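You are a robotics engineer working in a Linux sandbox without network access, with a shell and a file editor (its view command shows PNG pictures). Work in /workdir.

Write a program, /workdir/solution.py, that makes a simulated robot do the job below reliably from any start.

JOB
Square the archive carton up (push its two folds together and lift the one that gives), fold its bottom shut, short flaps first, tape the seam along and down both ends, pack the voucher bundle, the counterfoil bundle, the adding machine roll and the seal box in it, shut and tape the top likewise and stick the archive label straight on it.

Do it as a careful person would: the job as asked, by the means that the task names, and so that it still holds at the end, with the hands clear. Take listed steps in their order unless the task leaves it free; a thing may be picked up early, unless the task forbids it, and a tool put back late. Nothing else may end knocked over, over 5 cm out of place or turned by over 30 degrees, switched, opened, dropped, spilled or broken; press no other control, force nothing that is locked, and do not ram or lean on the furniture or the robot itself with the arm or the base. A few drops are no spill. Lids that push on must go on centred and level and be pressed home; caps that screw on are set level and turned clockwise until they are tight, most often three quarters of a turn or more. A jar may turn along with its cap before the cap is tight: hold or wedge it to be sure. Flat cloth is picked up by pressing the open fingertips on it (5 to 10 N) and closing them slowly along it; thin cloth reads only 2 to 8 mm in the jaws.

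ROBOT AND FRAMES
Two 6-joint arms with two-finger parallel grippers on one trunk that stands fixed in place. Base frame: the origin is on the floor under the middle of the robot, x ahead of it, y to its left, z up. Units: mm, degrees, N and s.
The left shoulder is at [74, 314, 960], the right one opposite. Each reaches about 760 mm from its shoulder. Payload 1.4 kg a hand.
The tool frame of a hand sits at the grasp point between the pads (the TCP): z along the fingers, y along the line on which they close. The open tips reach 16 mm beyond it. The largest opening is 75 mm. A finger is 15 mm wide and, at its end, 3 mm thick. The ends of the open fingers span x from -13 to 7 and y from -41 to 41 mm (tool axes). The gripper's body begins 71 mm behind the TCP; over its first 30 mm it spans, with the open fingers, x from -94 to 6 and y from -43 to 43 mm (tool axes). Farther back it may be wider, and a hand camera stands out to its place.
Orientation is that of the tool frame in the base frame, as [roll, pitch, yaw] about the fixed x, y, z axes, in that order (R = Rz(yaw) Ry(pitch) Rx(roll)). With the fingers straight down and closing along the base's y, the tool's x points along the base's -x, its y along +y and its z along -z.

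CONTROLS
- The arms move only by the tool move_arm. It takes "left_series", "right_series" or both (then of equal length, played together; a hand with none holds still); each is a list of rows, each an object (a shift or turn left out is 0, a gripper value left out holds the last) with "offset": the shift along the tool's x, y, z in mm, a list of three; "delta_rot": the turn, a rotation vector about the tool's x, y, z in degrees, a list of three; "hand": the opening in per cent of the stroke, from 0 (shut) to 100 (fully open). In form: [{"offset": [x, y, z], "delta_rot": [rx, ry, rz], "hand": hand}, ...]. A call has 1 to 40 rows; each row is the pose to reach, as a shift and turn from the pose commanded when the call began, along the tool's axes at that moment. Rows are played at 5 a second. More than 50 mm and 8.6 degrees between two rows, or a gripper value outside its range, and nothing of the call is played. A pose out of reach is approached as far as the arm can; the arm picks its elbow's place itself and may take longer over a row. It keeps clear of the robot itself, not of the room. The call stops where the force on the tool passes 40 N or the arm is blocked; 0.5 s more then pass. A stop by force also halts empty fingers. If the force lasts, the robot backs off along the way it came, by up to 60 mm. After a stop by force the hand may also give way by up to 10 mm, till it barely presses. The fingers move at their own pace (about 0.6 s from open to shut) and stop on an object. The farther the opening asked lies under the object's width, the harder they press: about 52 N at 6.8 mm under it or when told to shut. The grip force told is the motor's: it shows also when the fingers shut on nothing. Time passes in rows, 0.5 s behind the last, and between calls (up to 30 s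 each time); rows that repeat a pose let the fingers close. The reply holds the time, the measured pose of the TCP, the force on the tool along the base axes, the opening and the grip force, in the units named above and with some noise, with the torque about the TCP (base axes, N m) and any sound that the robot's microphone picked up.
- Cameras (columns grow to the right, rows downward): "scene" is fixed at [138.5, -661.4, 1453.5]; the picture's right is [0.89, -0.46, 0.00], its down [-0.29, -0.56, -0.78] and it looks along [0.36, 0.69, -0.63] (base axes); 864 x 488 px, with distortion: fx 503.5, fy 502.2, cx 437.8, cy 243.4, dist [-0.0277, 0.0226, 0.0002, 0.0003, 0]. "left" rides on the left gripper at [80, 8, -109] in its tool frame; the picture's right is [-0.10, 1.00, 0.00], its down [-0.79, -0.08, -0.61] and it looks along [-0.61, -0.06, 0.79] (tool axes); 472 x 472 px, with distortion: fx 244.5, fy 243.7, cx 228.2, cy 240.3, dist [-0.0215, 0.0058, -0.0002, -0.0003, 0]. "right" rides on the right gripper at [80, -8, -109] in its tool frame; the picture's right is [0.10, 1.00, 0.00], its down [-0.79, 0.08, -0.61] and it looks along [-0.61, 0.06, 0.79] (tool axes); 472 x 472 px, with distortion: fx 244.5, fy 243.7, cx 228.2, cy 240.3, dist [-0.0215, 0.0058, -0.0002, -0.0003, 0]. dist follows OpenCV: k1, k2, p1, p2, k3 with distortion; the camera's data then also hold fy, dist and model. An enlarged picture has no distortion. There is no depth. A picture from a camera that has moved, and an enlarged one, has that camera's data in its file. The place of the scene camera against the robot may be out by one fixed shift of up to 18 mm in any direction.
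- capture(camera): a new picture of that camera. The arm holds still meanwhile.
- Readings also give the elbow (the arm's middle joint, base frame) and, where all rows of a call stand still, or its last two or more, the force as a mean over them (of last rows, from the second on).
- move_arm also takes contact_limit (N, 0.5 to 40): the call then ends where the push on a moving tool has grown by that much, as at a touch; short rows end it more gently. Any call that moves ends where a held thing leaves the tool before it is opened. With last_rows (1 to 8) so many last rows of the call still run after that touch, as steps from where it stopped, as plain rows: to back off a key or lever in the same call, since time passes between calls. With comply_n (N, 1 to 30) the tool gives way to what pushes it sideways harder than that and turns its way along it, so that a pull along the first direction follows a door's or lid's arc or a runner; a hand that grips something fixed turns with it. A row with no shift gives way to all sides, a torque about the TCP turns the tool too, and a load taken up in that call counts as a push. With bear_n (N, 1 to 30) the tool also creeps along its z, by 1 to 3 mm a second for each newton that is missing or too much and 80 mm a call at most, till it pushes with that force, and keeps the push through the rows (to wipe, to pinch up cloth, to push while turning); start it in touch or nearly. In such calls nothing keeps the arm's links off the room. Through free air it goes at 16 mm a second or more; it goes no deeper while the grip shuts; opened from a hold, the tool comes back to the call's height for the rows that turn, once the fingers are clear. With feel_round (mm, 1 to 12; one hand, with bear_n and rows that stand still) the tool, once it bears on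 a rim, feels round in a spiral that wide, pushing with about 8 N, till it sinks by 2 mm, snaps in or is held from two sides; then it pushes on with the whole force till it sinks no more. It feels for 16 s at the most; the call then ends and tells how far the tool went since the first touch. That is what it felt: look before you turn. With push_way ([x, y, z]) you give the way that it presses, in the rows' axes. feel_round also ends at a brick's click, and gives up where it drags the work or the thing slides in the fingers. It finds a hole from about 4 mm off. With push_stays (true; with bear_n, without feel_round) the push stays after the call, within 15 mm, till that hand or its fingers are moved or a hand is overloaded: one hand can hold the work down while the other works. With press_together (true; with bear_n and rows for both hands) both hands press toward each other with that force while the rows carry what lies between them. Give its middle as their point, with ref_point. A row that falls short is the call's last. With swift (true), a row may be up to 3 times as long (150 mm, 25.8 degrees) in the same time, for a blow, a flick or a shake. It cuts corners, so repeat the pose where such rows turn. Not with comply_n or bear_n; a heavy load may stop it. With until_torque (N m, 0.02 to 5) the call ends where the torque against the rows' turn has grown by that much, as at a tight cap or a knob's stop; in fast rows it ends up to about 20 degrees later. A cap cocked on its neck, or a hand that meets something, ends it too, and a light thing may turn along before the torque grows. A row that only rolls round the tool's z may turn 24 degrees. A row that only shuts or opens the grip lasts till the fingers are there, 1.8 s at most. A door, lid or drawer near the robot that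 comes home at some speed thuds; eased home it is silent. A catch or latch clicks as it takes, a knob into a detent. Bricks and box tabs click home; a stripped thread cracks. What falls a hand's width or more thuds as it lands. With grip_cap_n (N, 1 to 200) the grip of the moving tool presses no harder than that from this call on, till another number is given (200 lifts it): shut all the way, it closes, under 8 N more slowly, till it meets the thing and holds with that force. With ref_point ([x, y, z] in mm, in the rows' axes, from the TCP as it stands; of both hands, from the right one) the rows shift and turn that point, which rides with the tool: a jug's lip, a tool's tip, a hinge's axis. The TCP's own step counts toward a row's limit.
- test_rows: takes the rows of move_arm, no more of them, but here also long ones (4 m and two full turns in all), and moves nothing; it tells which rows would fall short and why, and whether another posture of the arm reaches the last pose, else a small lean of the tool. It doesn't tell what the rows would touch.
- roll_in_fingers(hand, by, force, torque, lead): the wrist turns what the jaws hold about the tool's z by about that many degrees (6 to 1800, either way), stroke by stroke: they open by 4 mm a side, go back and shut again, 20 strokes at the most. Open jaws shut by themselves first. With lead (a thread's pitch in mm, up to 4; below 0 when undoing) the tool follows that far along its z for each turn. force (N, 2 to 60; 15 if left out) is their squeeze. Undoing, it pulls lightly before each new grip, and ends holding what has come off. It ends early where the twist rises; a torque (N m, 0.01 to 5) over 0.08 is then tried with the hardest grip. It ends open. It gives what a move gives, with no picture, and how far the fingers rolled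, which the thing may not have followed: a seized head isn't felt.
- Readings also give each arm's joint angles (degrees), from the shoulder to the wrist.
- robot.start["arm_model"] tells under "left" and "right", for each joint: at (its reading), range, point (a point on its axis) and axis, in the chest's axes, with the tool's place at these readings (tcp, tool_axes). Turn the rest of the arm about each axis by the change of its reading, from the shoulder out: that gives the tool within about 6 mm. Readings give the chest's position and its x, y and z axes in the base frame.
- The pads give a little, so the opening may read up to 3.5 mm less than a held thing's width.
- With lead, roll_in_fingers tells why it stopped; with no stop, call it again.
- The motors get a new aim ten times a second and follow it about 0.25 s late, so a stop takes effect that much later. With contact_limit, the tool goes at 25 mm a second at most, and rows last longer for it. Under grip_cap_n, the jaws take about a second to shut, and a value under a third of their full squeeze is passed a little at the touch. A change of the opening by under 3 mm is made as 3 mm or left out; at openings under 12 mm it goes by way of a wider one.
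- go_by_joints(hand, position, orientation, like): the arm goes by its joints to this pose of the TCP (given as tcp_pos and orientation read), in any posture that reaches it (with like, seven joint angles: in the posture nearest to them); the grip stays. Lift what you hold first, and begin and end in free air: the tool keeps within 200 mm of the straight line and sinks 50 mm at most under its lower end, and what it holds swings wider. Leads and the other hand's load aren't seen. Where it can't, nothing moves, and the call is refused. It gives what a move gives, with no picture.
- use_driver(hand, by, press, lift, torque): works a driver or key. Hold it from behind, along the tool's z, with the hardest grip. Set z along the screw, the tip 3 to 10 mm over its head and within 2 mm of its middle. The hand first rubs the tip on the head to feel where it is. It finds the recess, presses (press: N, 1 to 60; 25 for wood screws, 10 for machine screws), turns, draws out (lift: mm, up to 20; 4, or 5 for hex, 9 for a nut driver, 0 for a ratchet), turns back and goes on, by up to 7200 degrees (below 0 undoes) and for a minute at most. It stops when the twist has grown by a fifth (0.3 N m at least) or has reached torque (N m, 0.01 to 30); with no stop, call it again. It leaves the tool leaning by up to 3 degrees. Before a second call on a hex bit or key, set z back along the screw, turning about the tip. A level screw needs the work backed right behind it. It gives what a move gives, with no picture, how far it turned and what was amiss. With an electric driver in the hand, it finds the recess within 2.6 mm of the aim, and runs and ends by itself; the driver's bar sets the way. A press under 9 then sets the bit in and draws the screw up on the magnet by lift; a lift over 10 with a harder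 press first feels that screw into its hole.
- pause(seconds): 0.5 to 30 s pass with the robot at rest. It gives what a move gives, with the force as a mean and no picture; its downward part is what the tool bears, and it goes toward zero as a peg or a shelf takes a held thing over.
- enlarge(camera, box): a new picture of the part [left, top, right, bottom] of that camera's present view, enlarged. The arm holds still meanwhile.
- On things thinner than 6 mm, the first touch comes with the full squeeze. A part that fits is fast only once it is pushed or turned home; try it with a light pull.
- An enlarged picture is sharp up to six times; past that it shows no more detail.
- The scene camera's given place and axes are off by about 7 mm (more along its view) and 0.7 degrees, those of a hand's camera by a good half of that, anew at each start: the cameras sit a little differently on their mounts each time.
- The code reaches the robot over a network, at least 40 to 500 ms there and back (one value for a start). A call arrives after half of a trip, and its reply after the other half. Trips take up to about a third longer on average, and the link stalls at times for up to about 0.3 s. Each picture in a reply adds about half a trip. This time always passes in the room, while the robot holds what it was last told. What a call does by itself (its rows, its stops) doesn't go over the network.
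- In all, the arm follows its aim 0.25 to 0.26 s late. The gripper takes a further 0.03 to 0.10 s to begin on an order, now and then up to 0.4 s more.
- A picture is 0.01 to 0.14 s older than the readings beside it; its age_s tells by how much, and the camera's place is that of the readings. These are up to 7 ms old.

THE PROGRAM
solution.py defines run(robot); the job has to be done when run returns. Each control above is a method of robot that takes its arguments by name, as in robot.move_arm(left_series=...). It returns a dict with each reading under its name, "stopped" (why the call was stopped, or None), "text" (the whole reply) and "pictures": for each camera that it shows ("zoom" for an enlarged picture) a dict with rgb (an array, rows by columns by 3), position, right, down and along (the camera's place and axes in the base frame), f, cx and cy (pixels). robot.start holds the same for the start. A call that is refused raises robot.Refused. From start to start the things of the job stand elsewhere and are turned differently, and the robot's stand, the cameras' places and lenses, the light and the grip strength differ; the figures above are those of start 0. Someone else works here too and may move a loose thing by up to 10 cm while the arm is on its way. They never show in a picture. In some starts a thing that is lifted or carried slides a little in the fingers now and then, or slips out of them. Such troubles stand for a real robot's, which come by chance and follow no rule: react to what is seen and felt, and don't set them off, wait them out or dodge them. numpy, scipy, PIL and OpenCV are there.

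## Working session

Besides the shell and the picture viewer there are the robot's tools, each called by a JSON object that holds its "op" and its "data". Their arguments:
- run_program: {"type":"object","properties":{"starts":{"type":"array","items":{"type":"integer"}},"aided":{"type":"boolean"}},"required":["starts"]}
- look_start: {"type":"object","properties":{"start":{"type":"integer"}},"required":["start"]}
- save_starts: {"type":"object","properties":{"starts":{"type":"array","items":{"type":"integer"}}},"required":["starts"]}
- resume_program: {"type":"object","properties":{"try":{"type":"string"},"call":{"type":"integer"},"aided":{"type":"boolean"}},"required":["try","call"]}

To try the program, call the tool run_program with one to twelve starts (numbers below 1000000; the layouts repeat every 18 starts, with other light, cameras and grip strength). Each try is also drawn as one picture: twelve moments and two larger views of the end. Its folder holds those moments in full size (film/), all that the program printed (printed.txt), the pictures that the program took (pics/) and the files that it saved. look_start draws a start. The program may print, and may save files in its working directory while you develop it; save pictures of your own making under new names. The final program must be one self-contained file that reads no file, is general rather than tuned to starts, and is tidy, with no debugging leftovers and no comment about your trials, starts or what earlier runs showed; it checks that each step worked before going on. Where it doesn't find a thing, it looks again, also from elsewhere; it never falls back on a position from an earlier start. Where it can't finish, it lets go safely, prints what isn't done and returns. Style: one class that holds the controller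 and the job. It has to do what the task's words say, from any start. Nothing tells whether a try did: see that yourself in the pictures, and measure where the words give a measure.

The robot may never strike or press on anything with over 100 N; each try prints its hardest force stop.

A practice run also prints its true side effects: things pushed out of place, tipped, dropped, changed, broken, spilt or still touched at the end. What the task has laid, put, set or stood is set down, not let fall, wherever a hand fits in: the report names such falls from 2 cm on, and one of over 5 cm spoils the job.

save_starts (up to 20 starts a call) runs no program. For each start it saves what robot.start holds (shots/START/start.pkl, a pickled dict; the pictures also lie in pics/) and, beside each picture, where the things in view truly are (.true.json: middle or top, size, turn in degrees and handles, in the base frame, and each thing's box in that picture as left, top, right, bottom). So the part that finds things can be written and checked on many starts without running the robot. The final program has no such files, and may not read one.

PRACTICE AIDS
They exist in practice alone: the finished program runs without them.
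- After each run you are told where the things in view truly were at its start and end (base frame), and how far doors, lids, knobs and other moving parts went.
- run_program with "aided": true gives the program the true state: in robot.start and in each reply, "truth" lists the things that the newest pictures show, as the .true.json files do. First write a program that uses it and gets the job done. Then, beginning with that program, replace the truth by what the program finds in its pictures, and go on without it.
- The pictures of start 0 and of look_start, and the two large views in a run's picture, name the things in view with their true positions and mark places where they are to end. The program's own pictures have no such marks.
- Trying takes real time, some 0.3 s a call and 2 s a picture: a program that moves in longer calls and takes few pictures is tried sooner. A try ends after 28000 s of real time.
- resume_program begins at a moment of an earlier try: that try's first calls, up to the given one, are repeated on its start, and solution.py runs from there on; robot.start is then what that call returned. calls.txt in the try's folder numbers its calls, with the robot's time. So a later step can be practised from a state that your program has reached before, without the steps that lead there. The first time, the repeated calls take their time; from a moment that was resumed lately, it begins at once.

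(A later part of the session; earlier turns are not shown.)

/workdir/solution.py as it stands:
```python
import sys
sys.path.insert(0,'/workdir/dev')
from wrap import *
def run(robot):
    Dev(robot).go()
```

```bash
cd /workdir; cat src/f_fold.py src/g_tape.py src/z_tail.py
```

```text
    # ------------------------------------------------------------------ folding and packing

    def on_short_flap(self, hand, angle, tilt):
        """The pose of a fingertip on a short flap that is folded so far, and the push that holds it there."""
        carton, side = self.places['carton'], SIDE[hand]
        outward = vec(0, side * cos(angle), sin(angle))
        place = vec(-2, side * (111.5 - 58 * sin(angle)), 41.7 + 58 * cos(angle)) + 2.5 * outward
        lean = np.interp(angle, (100, 150), (38, 14))
        tool = pose(facing((tilt, -side * sin(lean), -cos(lean)), (0, side, 0)), place,
                    (np.interp(angle, (60, 100), (0, 5)), 0, 14))
        return carton @ tool, carton[:3, :3] @ outward * -np.interp(angle, (0, 40, 100, 120), (1.5, 6.4, 6.4, 3.5))

    def fold_short_flaps(self, over):
        """Fold both short flaps; the hands named bend theirs far over, so that it stays down, and let go."""
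        def on(hand, angle):
            return self.on_short_flap(hand, angle, .03) if hand in over else self.on_short_flap(hand, .97 * angle, .12)

        def fold(hands, angles, **options):
            for first, last in zip(angles, angles[1:]):
                self.move(**{hand: [on(hand, angle)[0] for angle in np.linspace(first, last, 4)[1:]] for hand in hands},
                          speed=50, push={hand: on(hand, last)[1] for hand in hands}, **options)

        def away(hand, angle, y, z):
            return shifted(on(hand, angle)[0], *self.places['carton'][:3, :3] @ (0, SIDE[hand] * y, z))

        self.approach(both(lambda hand: [away(hand, 0, y, 0) for y in (30, 0)]))
        fold(HANDS, (0, 20, 45, 70, 92))
        fold(over, (92, 122, 142))
        fold(over, (142, 160), hold=10)
        self.move(**{hand: [away(hand, angle, 0, 0) for angle in (140, 120, 100, 80, 55)] + [away(hand, 55, 50, 55)]
                     for hand in over}, speed=100, push=FREE)

    def on_long_flap(self, hand, angle):
        """The pose of a finger whose slanting back rides on a long flap's edge, and its push: left on the near one."""
        side, late = SIDE[hand], max(0, angle - 50) / 40
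        tip = 76 * vec(sin(min(angle, 50)), cos(min(angle, 50))) - ((26, 15) if hand == 'left' else (22, 18))
        tip += (vec(55, 2) - tip) * late
        rotation = (facing((0, -sin(50), -cos(50)), (-1, 0, 0)) if hand == 'left' else
                    rot(y=-35) @ facing((0, sin(50), -cos(50)), (0, -1, 0)))
        push = (side * np.interp(angle, (0, 20, 50, 90), (2, 3, 3, 0)), 0,
                -np.interp(angle, (0, 20, 50, 70, 90), (2, 5.5, 4.5, 5.5, 8.5)))
        place = (side * (tip[0] - 76), side * (15 * late - 9) - 5, 45.7 + tip[1])
        return self.places['carton'] @ pose(rotation, place, TIP), self.places['carton'][:3, :3] @ push

    def plough(self, hands, angles):
        """Fold these hands' long flaps through the angles."""
        if angles[0] == 0:
            self.approach({hand: [shifted(self.on_long_flap(hand, 0)[0], -10 * SIDE[hand], 0, 22),
                                  self.on_long_flap(hand, 0)[0]] for hand in hands})
        for first, last in zip(angles, angles[1:]):
            self.move(**{hand: [self.on_long_flap(hand, a)[0] for a in ((first + last) / 2, last)] for hand in hands},
                      speed=50, push={hand: self.on_long_flap(hand, last)[1] for hand in hands})
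            if any(self.held_up(hand) > 21 for hand in hands):
                raise RuntimeError('a long flap does not give')

    def fold_long_flaps(self):
        self.plough([hand for hand in HANDS if not self.arms[hand].push.any()], (0, 15, 32, 50))
        self.plough(HANDS, (50, 68, 80, 90))
        self.call('pause', seconds=3)
        self.move(**both(lambda hand: [self.on_long_flap(hand, angle)[0] for angle in (70, 50, 35)]
                         + [shifted(self.on_long_flap(hand, 35)[0], 0, 60 * SIDE[hand], 40)]), speed=100, push=FREE)

    def fold_end(self, fold_short, bottom):
        """Fold the upper end, short flaps first, and go on from what is seen till all four are down."""
        shapes, shape = [tube_shape(top, bottom) for top in (FOLDED, HALF_FOLDED, OPEN)], 2
        for _ in range(4):
            pressed = (shape < 2 or self.attempt(fold_short)) and self.attempt(self.fold_long_flaps)
            shape = self.find('carton', [(each, self.places['carton']) for each in shapes])
            if pressed and shape == 0:
                return
        raise RuntimeError('the flaps do not stay down')

    def fold_bottom(self):
        def fold_short():
            self.fold_short_flaps(HANDS)
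            self.find_carton(shape=tube_shape(HALF_FOLDED))

        self.fold_end(fold_short, OPEN)

    def fold_top(self):
        """The goods leave room to bend only the right short flap over, so the far long flap traps the left one."""
        def fold_short():
            self.fold_short_flaps(['right'])
            self.press({'left': self.arms['left'].push + (2.5, 0, 0)})
            self.plough(['right'], (0, 15, 32, 50))
            self.move([shifted(self.goal('left'), 0, y, z) for y, z in ((5, 15), (30, 70))], push=FREE)

        self.fold_end(fold_short, TAPED)

    def hover(self, name, hand, turn, grasp, opening, height=65):
        """Go above a thing and look again till it is seen to lie there; returns the pose that takes it."""
        before = None
        for _ in range(5):
            place = self.places[name]
            tool = grasp(place)
            self.travel(opening={hand: opening}, **{hand: backed(tool, height)})
            if before is not None and (apart(before, tool) < (12, 15)).all():
                return tool
            before = tool
            self.find(name, [(self.shapes[name], place)], [hand], turn,
                      [self.capture(hand)] + self.enlarge(place[:3, 3], 300))
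        raise RuntimeError(f'the {name} does not stay in its place')

    def grasp(self, name, hand, tool, width, cap=200):
        """Go down to a thing of this width and grip it."""
        self.move(**{hand: backed(tool, 45)}, speed=80)
        for back in (32, 0, 0):
            self.firm(hand)
            self.move(**{hand: backed(tool, back)}, speed=60, least=2)
            if self.held_up(hand) > 14:
                raise RuntimeError(f'the fingers landed on the {name}')
        if abs(self.grip(hand, 0, cap) - width + .5) > 5:
            raise RuntimeError(f'the fingers missed the {name}')
        del self.obstacles[name]

    def put_back(self, hand):
        """Set what the hand holds down where it was taken."""
        arm, load = self.arms[hand], self.arms[hand].load
        if not load.name:
            return
        self.travel(**{hand: turned(shifted(load.rest, -10, 0, 130), (0, -25, 0))})
        self.move(**{hand: [shifted(load.rest, z=up) for up in (40, 20)]}, speed=100)
        for up in (12, -1):
            self.firm(hand)
            self.move(**{hand: shifted(load.rest, z=up)}, speed=30)
        arm.load = load._replace(weight=0)
        self.move(**{hand: load.rest}, least=3)
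        self.grip(hand, arm.opening + 20)
        arm.load = NO_LOAD
        self.add_obstacle(load.name, self.places[load.name], corners(self.shapes[load.name]))
        self.move(**{hand: backed(load.rest, 75)})

    def draw_nearer(self, name):
        """Slide a good that lies at the end of the left hand's reach toward the robot."""
        finger = pose(leaning(0, 35), apply(self.places[name], (0, 0, GOODS[name][0][2])), TIP)
        self.approach({'left': [shifted(finger, z=up) for up in (40, 0)]})
        self.press({'left': (0, 0, -4)})
        self.move(shifted(finger, -26), speed=30, push={'left': (-2, 0, -4)}, hold=2)
        self.press(FREE)
        self.move(shifted(finger, -26, 0, 40), speed=80)
        self.places[name] = shifted(self.places[name], -18)

    def take_good(self, name):
        """Lift a good by its sides, with the left hand as upright as it can be; a long one is held off its middle."""
        length, width, height = GOODS[name][0]
        off, opening, turn = 10 * (length > 90), min(75, width + 20), 90 * (length != width)

        def grasp(p):
            p = p if turn else frame(*p[:3, 3], 90)
            wrists = [self.posture('left', p @ frame(yaw=yaw) @ pose(np.diag([1., -1, -1]), (-off, 0, height - 3)))
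                      for yaw in (0, 180)]
            tool = self.true_pose('left', min(wrists, key=lambda item: item[1].sum() + abs(item[0][5]) / 20)[0])
            lowest = apply(tool, [(0, side * opening / 2, 16) for side in (-1, 1)])[:, 2].min()
            return shifted(tool, z=max(0, p[2, 3] + 1 - lowest))

        tool = self.hover(name, 'left', turn, grasp, opening)
        if abs(tool[2, 1]) > sin(9):
            self.draw_nearer(name)
            tool = self.hover(name, 'left', turn, grasp, opening)
        self.grasp(name, 'left', tool, width, 18)
        balls = vec(*[(off + end * (length - width) / 2, 0, height / 2, width * .6) for end in (-1, 1)])
        self.arms['left'].load = NO_LOAD._replace(name=name, balls=balls, weight=1, rest=tool)
        self.move(backed(tool, 65), speed=100)

    def stow(self, name):
        """Set the good that the left hand holds down in the carton."""
        (_, width, height), (x, y, floor, lean), carton = GOODS[name][0], BERTHS[name], self.places['carton']
        low = floor + height + 4 + width / 2 * sin(abs(lean)) + DESK - UPRIGHT

        def inside(up):
            return carton @ pose(rot(y=-lean) @ rot(z=90) @ np.diag([1., -1, -1]),
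                                 (x - min(up, 80) * sin(lean) / cos(lean), y, low + up))

        self.find('carton', [(self.shapes['carton'], carton)], ['right'])
        if (apart(carton, self.places['carton']) > (10, 5)).any():
            carton = self.places['carton']
        self.places['carton'] = carton
        self.travel(inside(190 - floor))
        for way in ((160 - floor,), (110, 70, 40, 14), (0,)):
            self.firm('left')
            self.move([inside(up) for up in way], speed=100 if way[-1] else 35)
            if self.held_up('left') > 15:
                raise RuntimeError(f'the {name} does not go down')
        self.grip('left', self.arms['left'].opening + 9)
        self.release('left')
        self.move([inside(up) for up in (25, 70, 110, 160 - floor)], speed=150)

    def pack_good(self, name):
        if not (abs(apply(inverse(self.places['carton']), self.places[name][:3, 3]))[:2] < (70, 105)).all():
            if not self.arms['left'].load.name:
                self.take_good(name)
            self.stow(name)

    def pack(self):
        for name in GOODS:
            self.persist(self.pack_good, name)
        self.find_carton()

    # ------------------------------------------------------------------ taping and labelling

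    def gun_in_hand(self, before):
        """The gun's pose in the tool frame, by how the hand's camera sees its roll; it may turn and slide there."""
        shot, tool = self.capture('right'), self.where('right')
        fits = [self.locate([shot], GUN_SHAPE[:2], tool @ pose(rot(y=turn)) @ before, 9, 0) for turn in range(-20, 7)]
        gun, score = max(fits, key=lambda fit: fit[1])
        return inverse(tool) @ gun if score > .3 else before

    def take_gun(self):
        arm, to_tool = self.arms['right'], inverse(GUN_GRASP)
        tool = self.hover('gun', 'right', 25, lambda p: p @ GUN_GRASP, 42, 75)
        self.grasp('gun', 'right', tool, 22)
        self.places['gun in hand'] = self.gun_in_hand(to_tool)
        arm.load = Load('gun', np.c_[apply(to_tool, GUN_BALLS[:, :3]), GUN_BALLS[:, 3]], 3.9,
                        apply(to_tool, (-125, 45, 0)), to_tool[:3, 3], tool)
        self.move(right=[shifted(tool, z=40), turned(shifted(tool, -10, 0, 130), (0, -25, 0))], speed=100)

    def lay_tape(self):
        """Roll the tape up the right end, along the seam and down the left end, while the left hand holds the flaps."""
        lid = self.places['carton'] @ frame(z=LID)
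        axes, wall, top, end, grasp = lid[:3, :3], 1, 2, 122, GUN_GRASP

        def gun(y, z, lean):
            return lid @ pose(rot(x=-lean) @ facing((-1, 0, 0), (0, 0, -1)), (0, y, z)) @ grasp

        def roll(y, z, lean, push=(0, 0), on=None, firm=True):
            if firm:
                self.firm('right', None if on is None else axes[:, on])
            self.move(right=gun(y, z, lean), speed=40, spin=20, least=3, push={'right': axes @ (0, *push)})
            return (inverse(lid) @ self.where('right') @ inverse(grasp))[1:3, 3]

        def straddle(z):
            return lid @ pose(leaning(-90, 32), (0, 65, z), (2, 0, 14))

        def aside(z):
            return lid @ pose(leaning(-152, 48, -75), (58, 40, z), TIP)

        self.travel(right=gun(-165, -18, -8))
        self.travel(straddle(75), opening={'left': 60})
        self.move(straddle(32), speed=60, push={'left': (0, 0, -3)})
        self.move(straddle(2), speed=40, push={'left': (0, 0, -15)})

        grasp = grasp @ self.places['gun in hand'] @ inverse(self.gun_in_hand(self.places['gun in hand']))
        self.arms['right'].load = self.arms['right'].load._replace(rest=self.places['gun'] @ grasp)
        roll(-end - 18, -46, -8)
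        roll(-end - 10, -46, -8)
        roll(-end, -46, -8, (1.5, 0))
        lid = lid @ frame(y=np.clip(roll(-end, -45, -8, (5.5, 0), wall)[0] + end, -10, 10))
        for z in (-32, -19, -6):
            roll(-end, z, -8, (5.5, 0), wall)
        roll(-end, -4, -8, (.5, 0), firm=False)
        roll(-end - 2, 18, -4, firm=False)
        roll(-105.5, 19, 0)
        roll(-104.5, 12.5, 0, (0, -1.5))
        roll(-103.5, 12.5, 0, (0, -7), top)
        for y in (-72, -42, -12):
            roll(y, 12.5, 0, (1, -7), top)

        self.move([shifted(self.goal('left'), *axes @ (20, 20, 30)), aside(25)], push=FREE, opening=SHUT)
        self.move(aside(1), speed=50, push={'left': (0, 0, -2)})
        self.press({'left': (0, 0, -15)})
        for y, lean in ((18, 3), (48, 8), (76, 18), (88, 32), (95, 47), (101, 47), (105.5, 47)):
            roll(y, 12.5, lean, (0, -7), top)
        roll(107.5, 12.5, 47, (0, -1), firm=False)
        for out in (0, 6, 12, 18):
            if roll(end + out, -8, 47, (0, -.5), firm=False)[1] < -4.5:
                break
        roll(end + 2, -10, 47, (-2, 0), firm=False)
        for z, lean in ((-11, 47), (-23, 49), (-35, 52), (-46, 52)):
            roll(end + 2, z, lean, (-6, 0), wall)
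        roll(end + 2, -46, 38, (-3, 0), wall)
        roll(end + 4, -46, 30, (-1, 0), wall)
        roll(end + 30, -30, 30, firm=False)
        roll(end + 40, 70, 25)
        self.move([aside(16), shifted(aside(70), y=40)], push=FREE)

    def tape_marks(self):
        """For each of the latest views, how much spots of the seam differ from the card beside them; nan if unseen."""
        carton, across = self.places['carton'], np.linspace(-12, 12, 5)

        def mark(shot, spot, normal):
            rows = [apply(carton, spot + np.outer(across + x, (1, 0, 0))) for x in (0, -50, 50)]
            pixels = project(shot, rows).astype(np.float32)
            rgb, free = (cv2.remap(image, pixels, None, cv2.INTER_LINEAR) for image in (shot.rgb, shot.free))
            if not free.all() or unit(shot.pose[:3, 3] - rows[0][2]) @ carton[:3, :3] @ normal < .2:
                return np.nan
            seam, *sides = np.log(np.median(rgb + 1., axis=1))
            return abs(seam - np.mean(sides, axis=0)).max()

        return [[mark(shot, (0, y + shift, LID), (0, 0, 1)) for y in np.linspace(-97, 97, 6)]
                + [mark(shot, (0, side * 113, LID - 29 + shift), (0, side, 0)) for side in (-1, 1)]
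                for shot in self.latest for shift in (-5, 5)]

    def tape(self, bottom):
        """Turn the carton so that both hands reach the seam, tape it, and check the tape from two sides."""
        def covered(marks):
            return not (np.fmax.reduce(marks) < .15).any()

        shapes = tube_shape(TAPED, bottom), tube_shape(FOLDED, bottom)
        for _ in range(4):
            self.swivel(59)
            self.persist(self.take_gun)
            self.attempt(self.lay_tape)
            self.persist(self.put_back, 'right')
            self.find('carton', [(shape, self.places['carton']) for shape in shapes])
            marks = self.tape_marks()
            if covered(marks):
                self.shapes['carton'] = shapes[0]
                self.swivel(0)
                if covered(marks + self.tape_marks()):
                    return
        raise RuntimeError('the tape does not cover the seam')

    def tape_bottom(self):
        self.tape(OPEN)

    def tape_top(self):
        self.tape(TAPED)

    def laying(self, y, z):
        """The pose that holds the label's near end at (y, z) from its seat, with the label hanging toward the left."""
        label = pose(rot(z=90) @ rot(y=40), (0, y, z), (-57, 0, 0))
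        return self.places['carton'] @ LABEL_SEAT @ label @ inverse(self.places['label in hand'])

    def take_label(self):
        """Lift the label's free end, pinch it, bring it over the carton and see how it hangs in the fingers."""
        def pinch(p, swing):
            return p @ pose(leaning(0, 45, 90) @ rot(y=swing), (-55, 0, -2), (0, 0, 4))

        swing = self.best((0, 8, -8, 16, -16, 24, -24), lambda swing: self.strain(
            'right', [backed(pinch(self.places['label'], swing), back) for back in (35, 0)], -99))
        tool = self.hover('label', 'right', 10, lambda p: pinch(p, swing), 22, 50)
        self.move(right=[backed(tool, 35), tool], speed=50)
        self.firm('right')
        self.move(right=[tool, shifted(tool, 4, 0, 15), shifted(tool, 10, 0, 29)], speed=30, least=2)
        self.grip('right', 0)
        del self.obstacles['label']
        self.move(right=[shifted(tool, 14, 0, 70), shifted(tool, 14, 0, 130)], speed=50)
        held = inverse(pinch(frame(), swing)) @ pose(rot(y=55), (-55, 0, -2), (-58, 0, 0))
        self.places['label in hand'] = held
        for attempt in range(3):
            view = self.viewpoints(['left'], apply(self.places['carton'] @ LABEL_SEAT, (0, 0, 40)), 260, attempt)
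            self.travel(view['left'], self.laying(-30, 110), {'left': 0})
            label, score = self.locate([self.capture('left')], LABEL_SHAPE, self.where('right') @ held, 20, 25)
            if score > .55:
                self.places['label in hand'] = inverse(self.where('right')) @ label
                return
        raise RuntimeError('the label is not in the fingers')

    def stick_label(self):
        """Lay the label beside the seam from its free end on, and press it down."""
        seat = self.places['carton'] @ LABEL_SEAT

        def dab(*places):
            for y in places:
                above, on = (seat @ pose(leaning(-80, 28), (0, y, z), TIP) for z in (14, 0))
                self.move([shifted(self.goal('left'), z=14), above, on], speed=60, push=FREE)
                self.press({'left': (0, 0, -7)})

        self.persist(self.take_label)
        for way in (((-31, 100),), ((-31, 88),), ((-31, 74), (-39, 58), (-48, 38), (-54, 22), (-56, 15))):
            self.firm('right')
            self.move(right=[self.laying(*at) for at in way], speed=30)
        self.move(right=self.laying(-56, 17), push={'right': (0, 0, -.1)})
        self.travel(seat @ pose(leaning(-80, 28), (0, 46, 30), TIP))
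        dab(46, 24, 2)
        self.grip('right', 11)
        self.move(right=self.laying(-86, 24), speed=20, push=FREE)
        self.move(right=self.laying(-125, 75), speed=80)
        dab(-22, -44)
        self.move(shifted(self.goal('left'), z=40), speed=60, push=FREE)
        aim = seat @ frame(z=2, yaw=90)
        self.find('label', [(LABEL_SHAPE, aim)], HANDS, 20)
        if (apart(aim, self.places['label']) > (25, 7)).any():
            raise RuntimeError('the label does not sit straight')

    # ------------------------------------------------------------------ the job

    def steps(self):
        return (('look round', self.look_round), ('square the carton up', self.square_up),
                ('stand it on its top', self.stand_tube), ('fold its bottom shut', self.fold_bottom),
                ('tape its bottom', self.tape_bottom), ('turn it over', self.turn_over), ('pack the goods', self.pack),
                ('fold its top shut', self.fold_top), ('tape its top', self.tape_top),
                ('stick the label on', self.stick_label))

    def run(self):
        steps = self.steps()
        for i, (name, step) in enumerate(steps):
            try:
                step()
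            except (RuntimeError, self.robot.Refused) as trouble:
                print(f'Could not {name}: {trouble}. Not done:', ', '.join(name for name, _ in steps[i:]))
                self.let_go()
                break
        for hand in HANDS:
            self.attempt(self.put_back, hand)
        any(self.attempt(self.travel, PARKED, PARKED) for _ in range(2))


def run(robot):
    CartonJob(robot).run()
```

```bash
cd /workdir; cat dev/wrap.py; cat dev/res.sh dev/full.sh dev/lg.sh
```

```text
"""dev wrapper: logging, truth, saved pictures, resume"""
import sys,os,pickle,copy,time,traceback
sys.path.insert(0,'/workdir/dev')
from job import *
from PIL import Image
np.set_printoptions(suppress=True,linewidth=170,precision=1)
class Dev(CartonJob):
    def __init__(s,robot,resume=None):
        s.n=0; s.t=0; s.truth={}; s.logf=open('log.txt','w'); s.shots=[]; s.finds=[]; s.hist={}; s.t0=time.time()
        if resume:
            d=pickle.load(open(f'/workdir/runs/{resume[0]}/state.pkl','rb'))
            s.__dict__.update(d[resume[1]]); s.hist={k:v for k,v in d.items() if k<=resume[1]}; s.robot=robot; s.note(robot.start)
        else: super().__init__(robot)
    def log(s,*a): print(f'[{s.n} t={s.t:.0f} w={time.time()-s.t0:.0f}]',*a,file=s.logf,flush=True)
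    def mark(s,tag=''):
        s.hist[s.n]=copy.deepcopy({k:v for k,v in s.__dict__.items() if k not in('robot','logf','hist','shots','t0','finds','latest')}); s.log('MARK',tag)
        pickle.dump(s.hist,open('state.pkl','wb'))
    def close(s):
        s.mark('END'); pickle.dump(s.shots,open('shots.pkl','wb')); pickle.dump(s.finds,open('finds.pkl','wb'))
    def note(s,r):
        super().note(r); s.t=r.get('time',s.t)
        for t in r.get('truth') or []: s.truth[t['name'].replace('archive carton ','')]=dict(t,n=s.n)
    def call(s,name,**kw):
        s.n+=1
        try: r=super().call(name,**kw)
        except RuntimeError as e: s.log('STOP',name,str(e)[:200]); s.status(); raise
        except Exception as e: s.n-=1; s.log('REFUSED',name,e); raise
        extra=[l for l in r['text'].split('\n') if not l.startswith(('left_','right_','time','chest','left joints','right joints','taken')) and 'times; it has' not in l and not l.startswith('stops so far')]
        if r['stopped'] or extra: s.log(name,'STOP' if r['stopped'] else '',extra or r['stopped'])
        return r
    def read_picture(s,camera,picture):
        p=super().read_picture(camera,picture); p.n=s.n; p.truth=copy.deepcopy(s.truth); s.shots.append(p); return p
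    def status(s,tag='',hs=HANDS):
        for h in ([hs] if isinstance(hs,str) else hs):
            a=s.arms[h]; s.log(tag,h[0],'p',s.where(h)[:3,3],'lag',s.goal(h)[:3,3]-s.where(h)[:3,3],round(apart(s.goal(h),s.where(h))[1],1),'F',a.force,'op',a.opening)
    def angles(s,tag=''):
        t=s.truth.get('archive carton',{})
        s.log(tag,'carton',t.get('centre'),t.get('yaw'),t.get('tilt'),t.get('n'),' '.join(k.replace(' flap','').replace(' bottom','B').replace(' top','T').replace(' wall','W')+'=%d'%v['now']+('' if v['n']==s.n else '?') for k,v in sorted(s.truth.items()) if 'now' in v and 'drawer' not in k))
    def find(s,name,options,*a,**k):
        i=super().find(name,options,*a,**k); p=s.places[name]
        t=s.truth.get({'carton':'archive carton','label':'archive label','gun':'red tape gun'}.get(name,name))
        if t:
            c=vec(*t['centre']); y=t['yaw']
            if name=='carton' and p[2,3]<760 and 'back wall' in s.truth:
                b=s.truth['back wall']; t=dict(t,n=b['n']); c=vec(*b['centre'])+p[:3,1]*150
            if name=='carton' and 790<c[2]<890: c=min((c+rot(z=y+k*90)@vec(76,0,0) for k in (1,3)),key=lambda v:np.linalg.norm((v-p[:3,3])[:2]))
            if name=='gun': p=p@frame(-141,51)
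            s.log('FOUND',name,i,p[:3,3],round(yaw_of(p),1),'err',(p[:3,3]-c)[:2],round((yaw_of(p)-y+45)%90-45,1),'age',s.n-t['n'])
        if name=='carton': s.angles()
        return i
    def search(s,shots,options,turn):
        r=super().search(shots,options,turn); s.log('score %.2f'%r[0],r[1],'from guess',apart(r[2],options[r[1]][1]))
        s.finds.append((s.n,[h.n for h in shots],options,turn,r)); return r
    def let_go(s):
        s.log('TROUBLE',traceback.format_exc().strip().split('\n')[-1][:200],[(x.name,x.lineno) for x in traceback.extract_tb(sys.exc_info()[2])[1:4]]); super().let_go()
    def take_label(s):
        super().take_label(); h=s.places['label in hand']; s.log('HELD',h[:3,3],h[:3,0]*100)
    def tape_marks(s):
        r=super().tape_marks(); s.log('TAPE',np.fmax.reduce(r)*100); return r
    def locate(s,*a,**k):
        r=super().locate(*a,**k); s.top=max(getattr(s,'top',0),r[1]); return r
    def gun_in_hand(s,before):
        s.top=0; g=super().gun_in_hand(before); d=GUN_GRASP@g@inverse(before)@inverse(GUN_GRASP); s.grasp_now=GUN_GRASP@before@inverse(g)
        s.log('SLIDE roller',d[:3,3],'turn',rotvec(d[:3,:3])[1].round(),'score %.2f'%s.top); return g
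    def move(s,*a,**k):
        f=sys._getframe(1)
        while f.f_code.co_name in('press','approach','roll','dab','lift'): f=f.f_back
        try: super().move(*a,**k)
        finally:
            hs=[h for i,h in enumerate(HANDS) if k.get(h) is not None or len(a)>i and a[i] is not None]
            s.log(f'{f.f_code.co_name}:{f.f_lineno}',*[f"{h[0]} p{s.where(h)[:3,3].round()} lag{(s.goal(h)[:3,3]-s.where(h)[:3,3]).round()} F{s.arms[h].force.round()} o{s.arms[h].opening:.0f} d{apart(s.arms[h].command,s.read_pose(h,s.arms[h].q))[0]:.0f}" for h in hs],
                  *(['R',(inverse(s.places['carton']@frame(z=LID))@s.where('right')@inverse(getattr(s,'grasp_now',GUN_GRASP)))[:3,3].round()] if f.f_code.co_name=='lay_tape' and hs==['right'] else []))
            if f.f_code.co_name not in('lay_tape','grasp','stow','take_gun','put_back','stick_label','take_label'): s.angles('   ')
    def travel(s,*a,**k):
        t=s.t; q0=both(lambda h:s.arms[h].q)
        try: super().travel(*a,**k)
        finally: s.log('travel',sys._getframe(1).f_code.co_name,'%.0fs'%(s.t-t),*[f"{h[0]} p{s.where(h)[:3,3].round()} q{s.arms[h].q.round()} dq{abs(s.arms[h].goal_q-s.arms[h].q).max():.0f}" for h in HANDS if abs(q0[h]-s.arms[h].q).max()>1])
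    def pack_good(s,name): s.mark(name); super().pack_good(name)
    def take_gun(s): s.mark('take_gun'); super().take_gun()
    def go(s,first=None,last=None):
        steps=s.steps(); names=[f.__name__ for _,f in steps]; done=[]
        try:
            for n,f in steps[names.index(first) if first else 0:names.index(last)+1 if last else None]:
                s.mark(f.__name__); f(); done.append(f.__name__)
            s.travel(PARKED,PARKED)
        except Exception as e:
            s.log('FAIL',traceback.format_exc()); print('FAIL in',f.__name__,repr(e)[:150])
        finally: s.close()
class Fake:
    """dry run: perfect arms, blank pictures"""
    class Refused(Exception): pass
    def __init__(s,start=16):
        s.start=pickle.load(open(f'/workdir/shots/{start}/start.pkl','rb')); s.pics=s.start['pictures']; s.k=CartonJob(s); s.t=0
        s.q=both(lambda h:s.k.arms[h].q); s.op=both(lambda h:75.); s.cmd=both(lambda h:s.k.arms[h].command)
        s.told=both(lambda h:s.k.read_picture(h,s.pics[h]).told)
        for a in s.k.arms.values(): a.flex=0
    def rep(s):
        r={'stopped':None,'text':'time','time':s.t,'pictures':{}}
        for h in HANDS: r.update({h+'_tcp_pos':0,h+'_joint angles':np.insert(s.q[h],2,0),h+'_wrist_force':[0,0,0],h+'_opening':s.op[h]})
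        return r
    def move_arm(s,**kw):
        for h in HANDS:
            if h+'_series' in kw:
                prev=M0=s.cmd[h]; n=len(kw[h+'_series']); assert n<=40
                for row in kw[h+'_series']:
                    cur=M0@pose(rot(*row['delta_rot']),row['offset']); g=apart(prev,cur); prev=cur; assert g[0]<=50 and g[1]<=8.6,g
                    s.q[h]=s.k.inverse_kinematics(h,cur,s.q[h])[0]; s.op[h]=row.get('hand',s.op[h]/.75)*.75
                s.cmd[h]=cur
        s.t+=n/5+.8
        return s.rep()
    def go_by_joints(s,hand,position,orientation,like):
        s.cmd[hand]=pose(Rotation.from_euler('xyz',orientation,degrees=True).as_matrix(),position); return s.rep()
    def pause(s,seconds): s.t+=seconds; return s.rep()
    def capture(s,camera):
        C=s.k.read_pose(camera,s.q[camera])@s.told[camera]; s.t+=.5
        return {'stopped':None,'text':'taken','pictures':{camera:dict(s.pics[camera],position=C[:3,3],right=C[:3,0],down=C[:3,1],along=C[:3,2])}}
    def enlarge(s,camera,box): s.t+=.5; return {'stopped':None,'text':'taken','pictures':{'zoom':s.pics[camera]}}
#!/bin/bash
# res.sh run call first last
cat > /workdir/solution.py <<F
import sys
sys.path.insert(0,'/workdir/dev')
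from wrap import *
def run(robot):
    Dev(robot,('$1',$2)).go('$3',${4:+'$4'})
F
bash /workdir/dev/build.sh
#!/bin/bash
cat > /workdir/solution.py <<G
import sys
sys.path.insert(0,'/workdir/dev')
from wrap import *
def run(robot):
    Dev(robot).go($1)
G
bash /workdir/dev/build.sh
#!/bin/bash
# compact log: lg.sh run [pattern-from]
sed -E 's/ w=[0-9]+\]/]/; s/\.([] ])/\1/g; s/  +/ /g; s/\[ /[/g; s/ (front|back|left|right)[BT]=-?0\??//g' /workdir/runs/$1/log.txt | awk -v p="$2" 'p==""||$0~p{f=1} f' | cut -c1-${W:-170}
```

```bash
cd /workdir; W=210 bash dev/lg.sh 095_start110 "MARK fold_top" | head -70
```

```text
[312 t=697] MARK fold_top
[313 t=704] travel approach 7s l p[465 125 909] q[16 24 96 39 56 -73] dq1 r p[457 -183 909] q[7 27 91 53 52 -76] dq0
[314 t=705] fold_short_flaps:1213 l p[464 96 908] lag[0 -4 -0] F[-3 2 -1] o0 d4 r p[459 -160 907] lag[-0 7 1] F[-3 -1 0] o0 d7
[314 t=705] carton [543.0, -29.0, 797.0] -91.0 90 314 backB=90? backT=1 backW=92 frontB=90? leftB=89 leftT=1 leftW=87 rightB=89 rightT=4 rightW=87
[315 t=707] fold:1207 l p[459 78 904] lag[5 -5 1] F[-0 6 1] o0 d21 r p[460 -137 907] lag[-2 4 -2] F[1 -4 2] o0 d20
[315 t=707] carton [543.0, -29.0, 797.0] -91.0 90 315 backB=90? backT=1 backW=92 frontB=90? leftB=89 leftT=17 leftW=87 rightB=89 rightT=24 rightW=87
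[316 t=708] fold:1207 l p[460 55 888] lag[4 -3 6] F[-1 3 3] o0 d21 r p[459 -114 889] lag[0 3 4] F[-1 -5 2] o0 d19
[316 t=708] carton [543.0, -29.0, 797.0] -91.0 90 316 backB=90? backW=92 frontB=90? leftB=89 leftT=48 leftW=87 rightB=89 rightT=52 rightW=87
[317 t=710] fold:1207 l p[459 44 870] lag[3 -8 5] F[-1 4 6] o0 d24 r p[458 -104 867] lag[2 8 6] F[3 -1 4] o0 d19
[317 t=710] carton [543.0, -29.0, 797.0] -91.0 90 317 backB=90? backW=92 frontB=90? leftB=89 leftT=77 leftW=87 rightB=89 rightT=80 rightW=87
[318 t=712] fold:1207 l p[458 35 846] lag[4 -6 9] F[1 -1 3] o0 d27 r p[455 -98 844] lag[5 8 9] F[-0 1 3] o0 d19
[318 t=712] carton [543.0, -29.0, 797.0] -91.0 90 318 backB=90? backW=92 frontB=90? leftB=89 leftT=106 leftW=87 rightB=89 rightT=105 rightW=87
[319 t=713] fold:1207 r p[458 -97 823] lag[2 4 2] F[-2 0 2] o0 d17
[319 t=713] carton [543.0, -29.0, 797.0] -91.0 90 319 backB=90 backW=92 frontB=90 leftB=89 leftT=106 leftW=87 rightB=89 rightT=123 rightW=87
[320 t=715] fold:1207 r p[457 -108 809] lag[3 4 0] F[-0 2 3] o0 d17
[320 t=715] carton [543.0, -29.0, 797.0] -91.0 90 320 backB=90 backW=92 frontB=90 leftB=89 leftT=106 leftW=87 rightB=89 rightT=140 rightW=87
[321 t=718] fold:1207 r p[458 -122 801] lag[1 4 -1] F[-0 2 1] o0 d18
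[321 t=718] carton [543.0, -29.0, 797.0] -91.0 90 321 backB=90 backW=92? frontB=90 leftB=89 leftT=107 leftW=87 rightB=89 rightT=156 rightW=87
[322 t=722] fold_short_flaps:1217 r p[457 -153 937] lag[1 -1 3] F[4 0 1] o0 d3
[322 t=722] carton [543.0, -29.0, 797.0] -91.0 90 322 backB=90 backW=92 frontB=90 leftB=89 leftT=107 leftW=87 rightB=89? rightT=88 rightW=87?
[323 t=724] fold_short:1271 l p[465 36 844] lag[-3 -7 11] F[0 -1 3] o0 d17
[323 t=724] carton [543.0, -29.0, 797.0] -91.0 90 323 backB=90 backW=92 frontB=90 leftB=89 leftT=109 leftW=87 rightB=89? rightT=88 rightW=87?
[324 t=727] travel approach 3s r p[568 -42 934] q[21 33 91 5 55 -65] dq0
[325 t=728] plough:1235 r p[560 -40 917] lag[-3 0 -8] F[0 0 0] o0 d9
[325 t=728] carton [543.0, -29.0, 797.0] -91.0 90 325 backB=90 backW=92 frontB=90 leftB=89 leftT=109 leftW=87 rightB=89? rightT=88 rightW=87?
[326 t=730] plough:1238 r p[542 -40 914] lag[-5 1 -8] F[4 -2 7] o0 d65
[326 t=730] carton [543.0, -29.0, 797.0] -91.0 90 326 backB=90 backW=92 frontB=90 frontT=12 leftB=89 leftT=109 leftW=87 rightB=89? rightT=88 rightW=87?
[327 t=731] plough:1238 r p[525 -40 909] lag[-9 1 -12] F[2 -2 9] o0 d76
[327 t=731] carton [543.0, -29.0, 797.0] -91.0 90 327 backB=90 backW=92 frontB=90 frontT=26 leftB=89 leftT=109 leftW=87 rightB=89? rightT=88 rightW=87?
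[328 t=733] plough:1238 r p[515 -40 903] lag[-16 1 -22] F[2 -3 8] o0 d83
[328 t=733] carton [543.0, -29.0, 797.0] -91.0 90 328 backB=90 backW=92 frontB=90 frontT=35 leftB=89 leftT=109 leftW=87 rightB=89? rightT=88 rightW=87?
[328 t=733] TROUBLE RuntimeError: a long flap does not give [('fold_short', 1272), ('plough', 1241)]
[329 t=735] let_go:1010 l p[467 31 849] lag[-4 5 -6] F[0 -1 2] o0 d9
[329 t=735] carton [543.0, -29.0, 797.0] -91.0 90 329 backB=90 backW=92 frontB=90 frontT=47 leftB=89 leftT=102 leftW=87 rightB=89? rightT=88 rightW=87?
[330 t=737] let_go:1014 l p[453 51 929] lag[1 -2 4] F[0 0 -0] o0 d4
[330 t=737] carton [543.0, -29.0, 797.0] -91.0 90 330 backB=90? backW=92 frontB=90 frontT=53 leftB=89? leftT=88 leftW=87 rightB=89 rightT=88 rightW=87
[331 t=739] let_go:1010 r p[507 -38 897] lag[-10 -1 -11] F[0 -1 2] o0 d15
[331 t=739] carton [543.0, -29.0, 797.0] -91.0 90 331 backB=90? backW=92 frontB=90 frontT=45 leftB=89? leftT=88 leftW=87 rightB=89 rightT=88 rightW=87
[332 t=741] let_go:1014 r p[485 -60 968] lag[-1 -0 3] F[2 1 0] o0 d4
[332 t=741] carton [543.0, -29.0, 797.0] -91.0 90 332 backB=90 backW=92 frontB=90? frontT=26 leftB=89 leftT=88 leftW=87 rightB=89? rightT=88 rightW=87
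[333 t=744] travel attempt 2s l p[386 114 1001] q[20 -5 115 28 61 -31] dq0 r p[386 -175 1002] q[9 -5 113 38 52 -40] dq0
[336 t=744] score 0.38 0 from guess [1.9 0.5]
[336 t=744] FOUND carton 0 [464.6 -32.3 797.3] -1.3 err [-2.4 -4.6] -0.3 age 0
[336 t=744] carton [543.0, -29.0, 797.0] -91.0 90 336 backB=90? backW=92 frontB=90? frontT=26 leftB=89 leftT=88 leftW=87 rightB=89 rightT=88 rightW=87
[337 t=756] travel approach 12s l p[351 -30 935] q[31 23 105 20 49 42] dq1 r p[564 -43 931] q[21 33 91 5 54 -66] dq1
[338 t=757] plough:1235 l p[361 -33 922] lag[2 -0 -9] F[-1 2 2] o0 d10 r p[557 -42 913] lag[0 0 -4] F[2 0 2] o0 d4
[338 t=757] carton [543.0, -29.0, 797.0] -91.0 90 338 backB=90 backT=2 backW=92 frontB=90 frontT=26 leftB=89? leftT=88 leftW=87 rightB=89? rightT=88 rightW=87
[339 t=758] plough:1238 l p[386 -33 915] lag[-4 -1 -5] F[-4 2 6] o0 d29 r p[523 -43 878] lag[14 3 27] F[3 0 5] o0 d25
[339 t=758] carton [543.0, -29.0, 797.0] -91.0 90 339 backB=90? backT=20 backW=92 frontB=90 frontT=47 leftB=89? leftT=88 leftW=87 rightB=89 rightT=88 rightW=87
[340 t=760] plough:1238 l p[409 -33 901] lag[-6 -1 0] F[-3 0 4] o0 d27 r p[508 -44 875] lag[9 4 22] F[2 -1 1] o0 d38
[340 t=760] carton [543.0, -29.0, 797.0] -91.0 90 340 backB=90 backT=41 backW=92 frontB=90 frontT=57 leftB=89? leftT=88 leftW=87? rightB=89 rightT=88 rightW=87
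[341 t=762] plough:1238 l p[422 -33 886] lag[-2 -2 0] F[-6 3 5] o0 d26 r p[501 -45 875] lag[-2 5 6] F[5 0 3] o0 d52
[341 t=762] carton [543.0, -29.0, 797.0] -91.0 90 341 backB=90 backT=56 backW=92 frontB=90 frontT=60 leftB=89? leftT=88 leftW=87? rightB=89 rightT=88 rightW=87
[342 t=764] plough:1238 l p[427 -32 877] lag[4 4 -6] F[-3 -0 6] o0 d38 r p[499 -46 873] lag[-8 -0 -5] F[5 1 4] o0 d64
[342 t=764] carton [543.0, -29.0, 797.0] -91.0 90 342 backB=90 backT=67 backW=92 frontB=90 frontT=63 leftB=89? leftT=89 leftW=87? rightB=89 rightT=89 rightW=87
[343 t=765] plough:1238 l p[429 -32 869] lag[9 8 -7] F[-5 -1 8] o0 d49 r p[496 -49 869] lag[-11 -2 -10] F[3 2 5] o0 d77
[343 t=765] carton [543.0, -29.0, 797.0] -91.0 90 343 backB=90 backT=76 backW=92 frontB=90 frontT=67 leftB=89? leftT=89 leftW=87? rightB=89 rightT=89 rightW=87
[344 t=767] STOP move_arm stopped in row 2 (right hand): the arm was blocked (hand on something outside); the commanded pose is now the measured one
[344 t=767] l p [430.2 -36.8 876.9] lag [0 0 0] 0.0 F [0.1 -1.1 2.3] op 0.0
[344 t=767] r p [501.6 -47.5 876.6] lag [0 0 0] 0.0 F [1.4 0.4 0.6] op 0.0
[344 t=767] plough:1238 l p[430 -37 877] lag[0 0 0] F[0 -1 2] o0 d0 r p[502 -47 877] lag[0 0 0] F[1 0 1] o0 d0
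[344 t=767] carton [544.0, -30.0, 797.0] -91.0 90 344 backB=90 backT=69 backW=92 frontB=90 frontT=64 leftB=89? leftT=89 leftW=87? rightB=89 rightT=89 rightW=87
[344 t=767] TROUBLE RuntimeError: stopped in row 2 (right hand): the arm was blocked (hand on something outside); the commanded pose is now the measured one [('fold_long_flaps', 1245), ('plough', 1238), ('move'
[345 t=768] let_go:1010 l p[430 -37 877] lag[-0 -0 0] F[-1 0 3] o0 d0
[345 t=768] carton [544.0, -30.0, 797.0] -91.0 90 345 backB=90 backT=69 backW=92 frontB=90 frontT=64 leftB=89? leftT=89 leftW=87? rightB=89 rightT=89 rightW=87
[346 t=770] let_go:1014 l p[424 -9 934] lag[-1 -4 20] F[-0 -0 -1] o0 d20
[346 t=770] carton [544.0, -30.0, 797.0] -91.0 90 346 backB=90 backT=63 backW=92 frontB=90 frontT=64 leftB=89? leftT=89 leftW=87? rightB=89 rightT=89 rightW=87
[347 t=772] let_go:1010 r p[502 -48 876] lag[-0 1 0] F[-0 1 2] o0 d1
[347 t=772] carton [544.0, -30.0, 797.0] -91.0 90 347 backB=90 backT=63 backW=92 frontB=90 frontT=64 leftB=89? leftT=89 leftW=87? rightB=89 rightT=89 rightW=87
[348 t=774] let_go:1014 r p[474 -74 934] lag[4 3 16] F[-0 -1 -0] o0 d17
```

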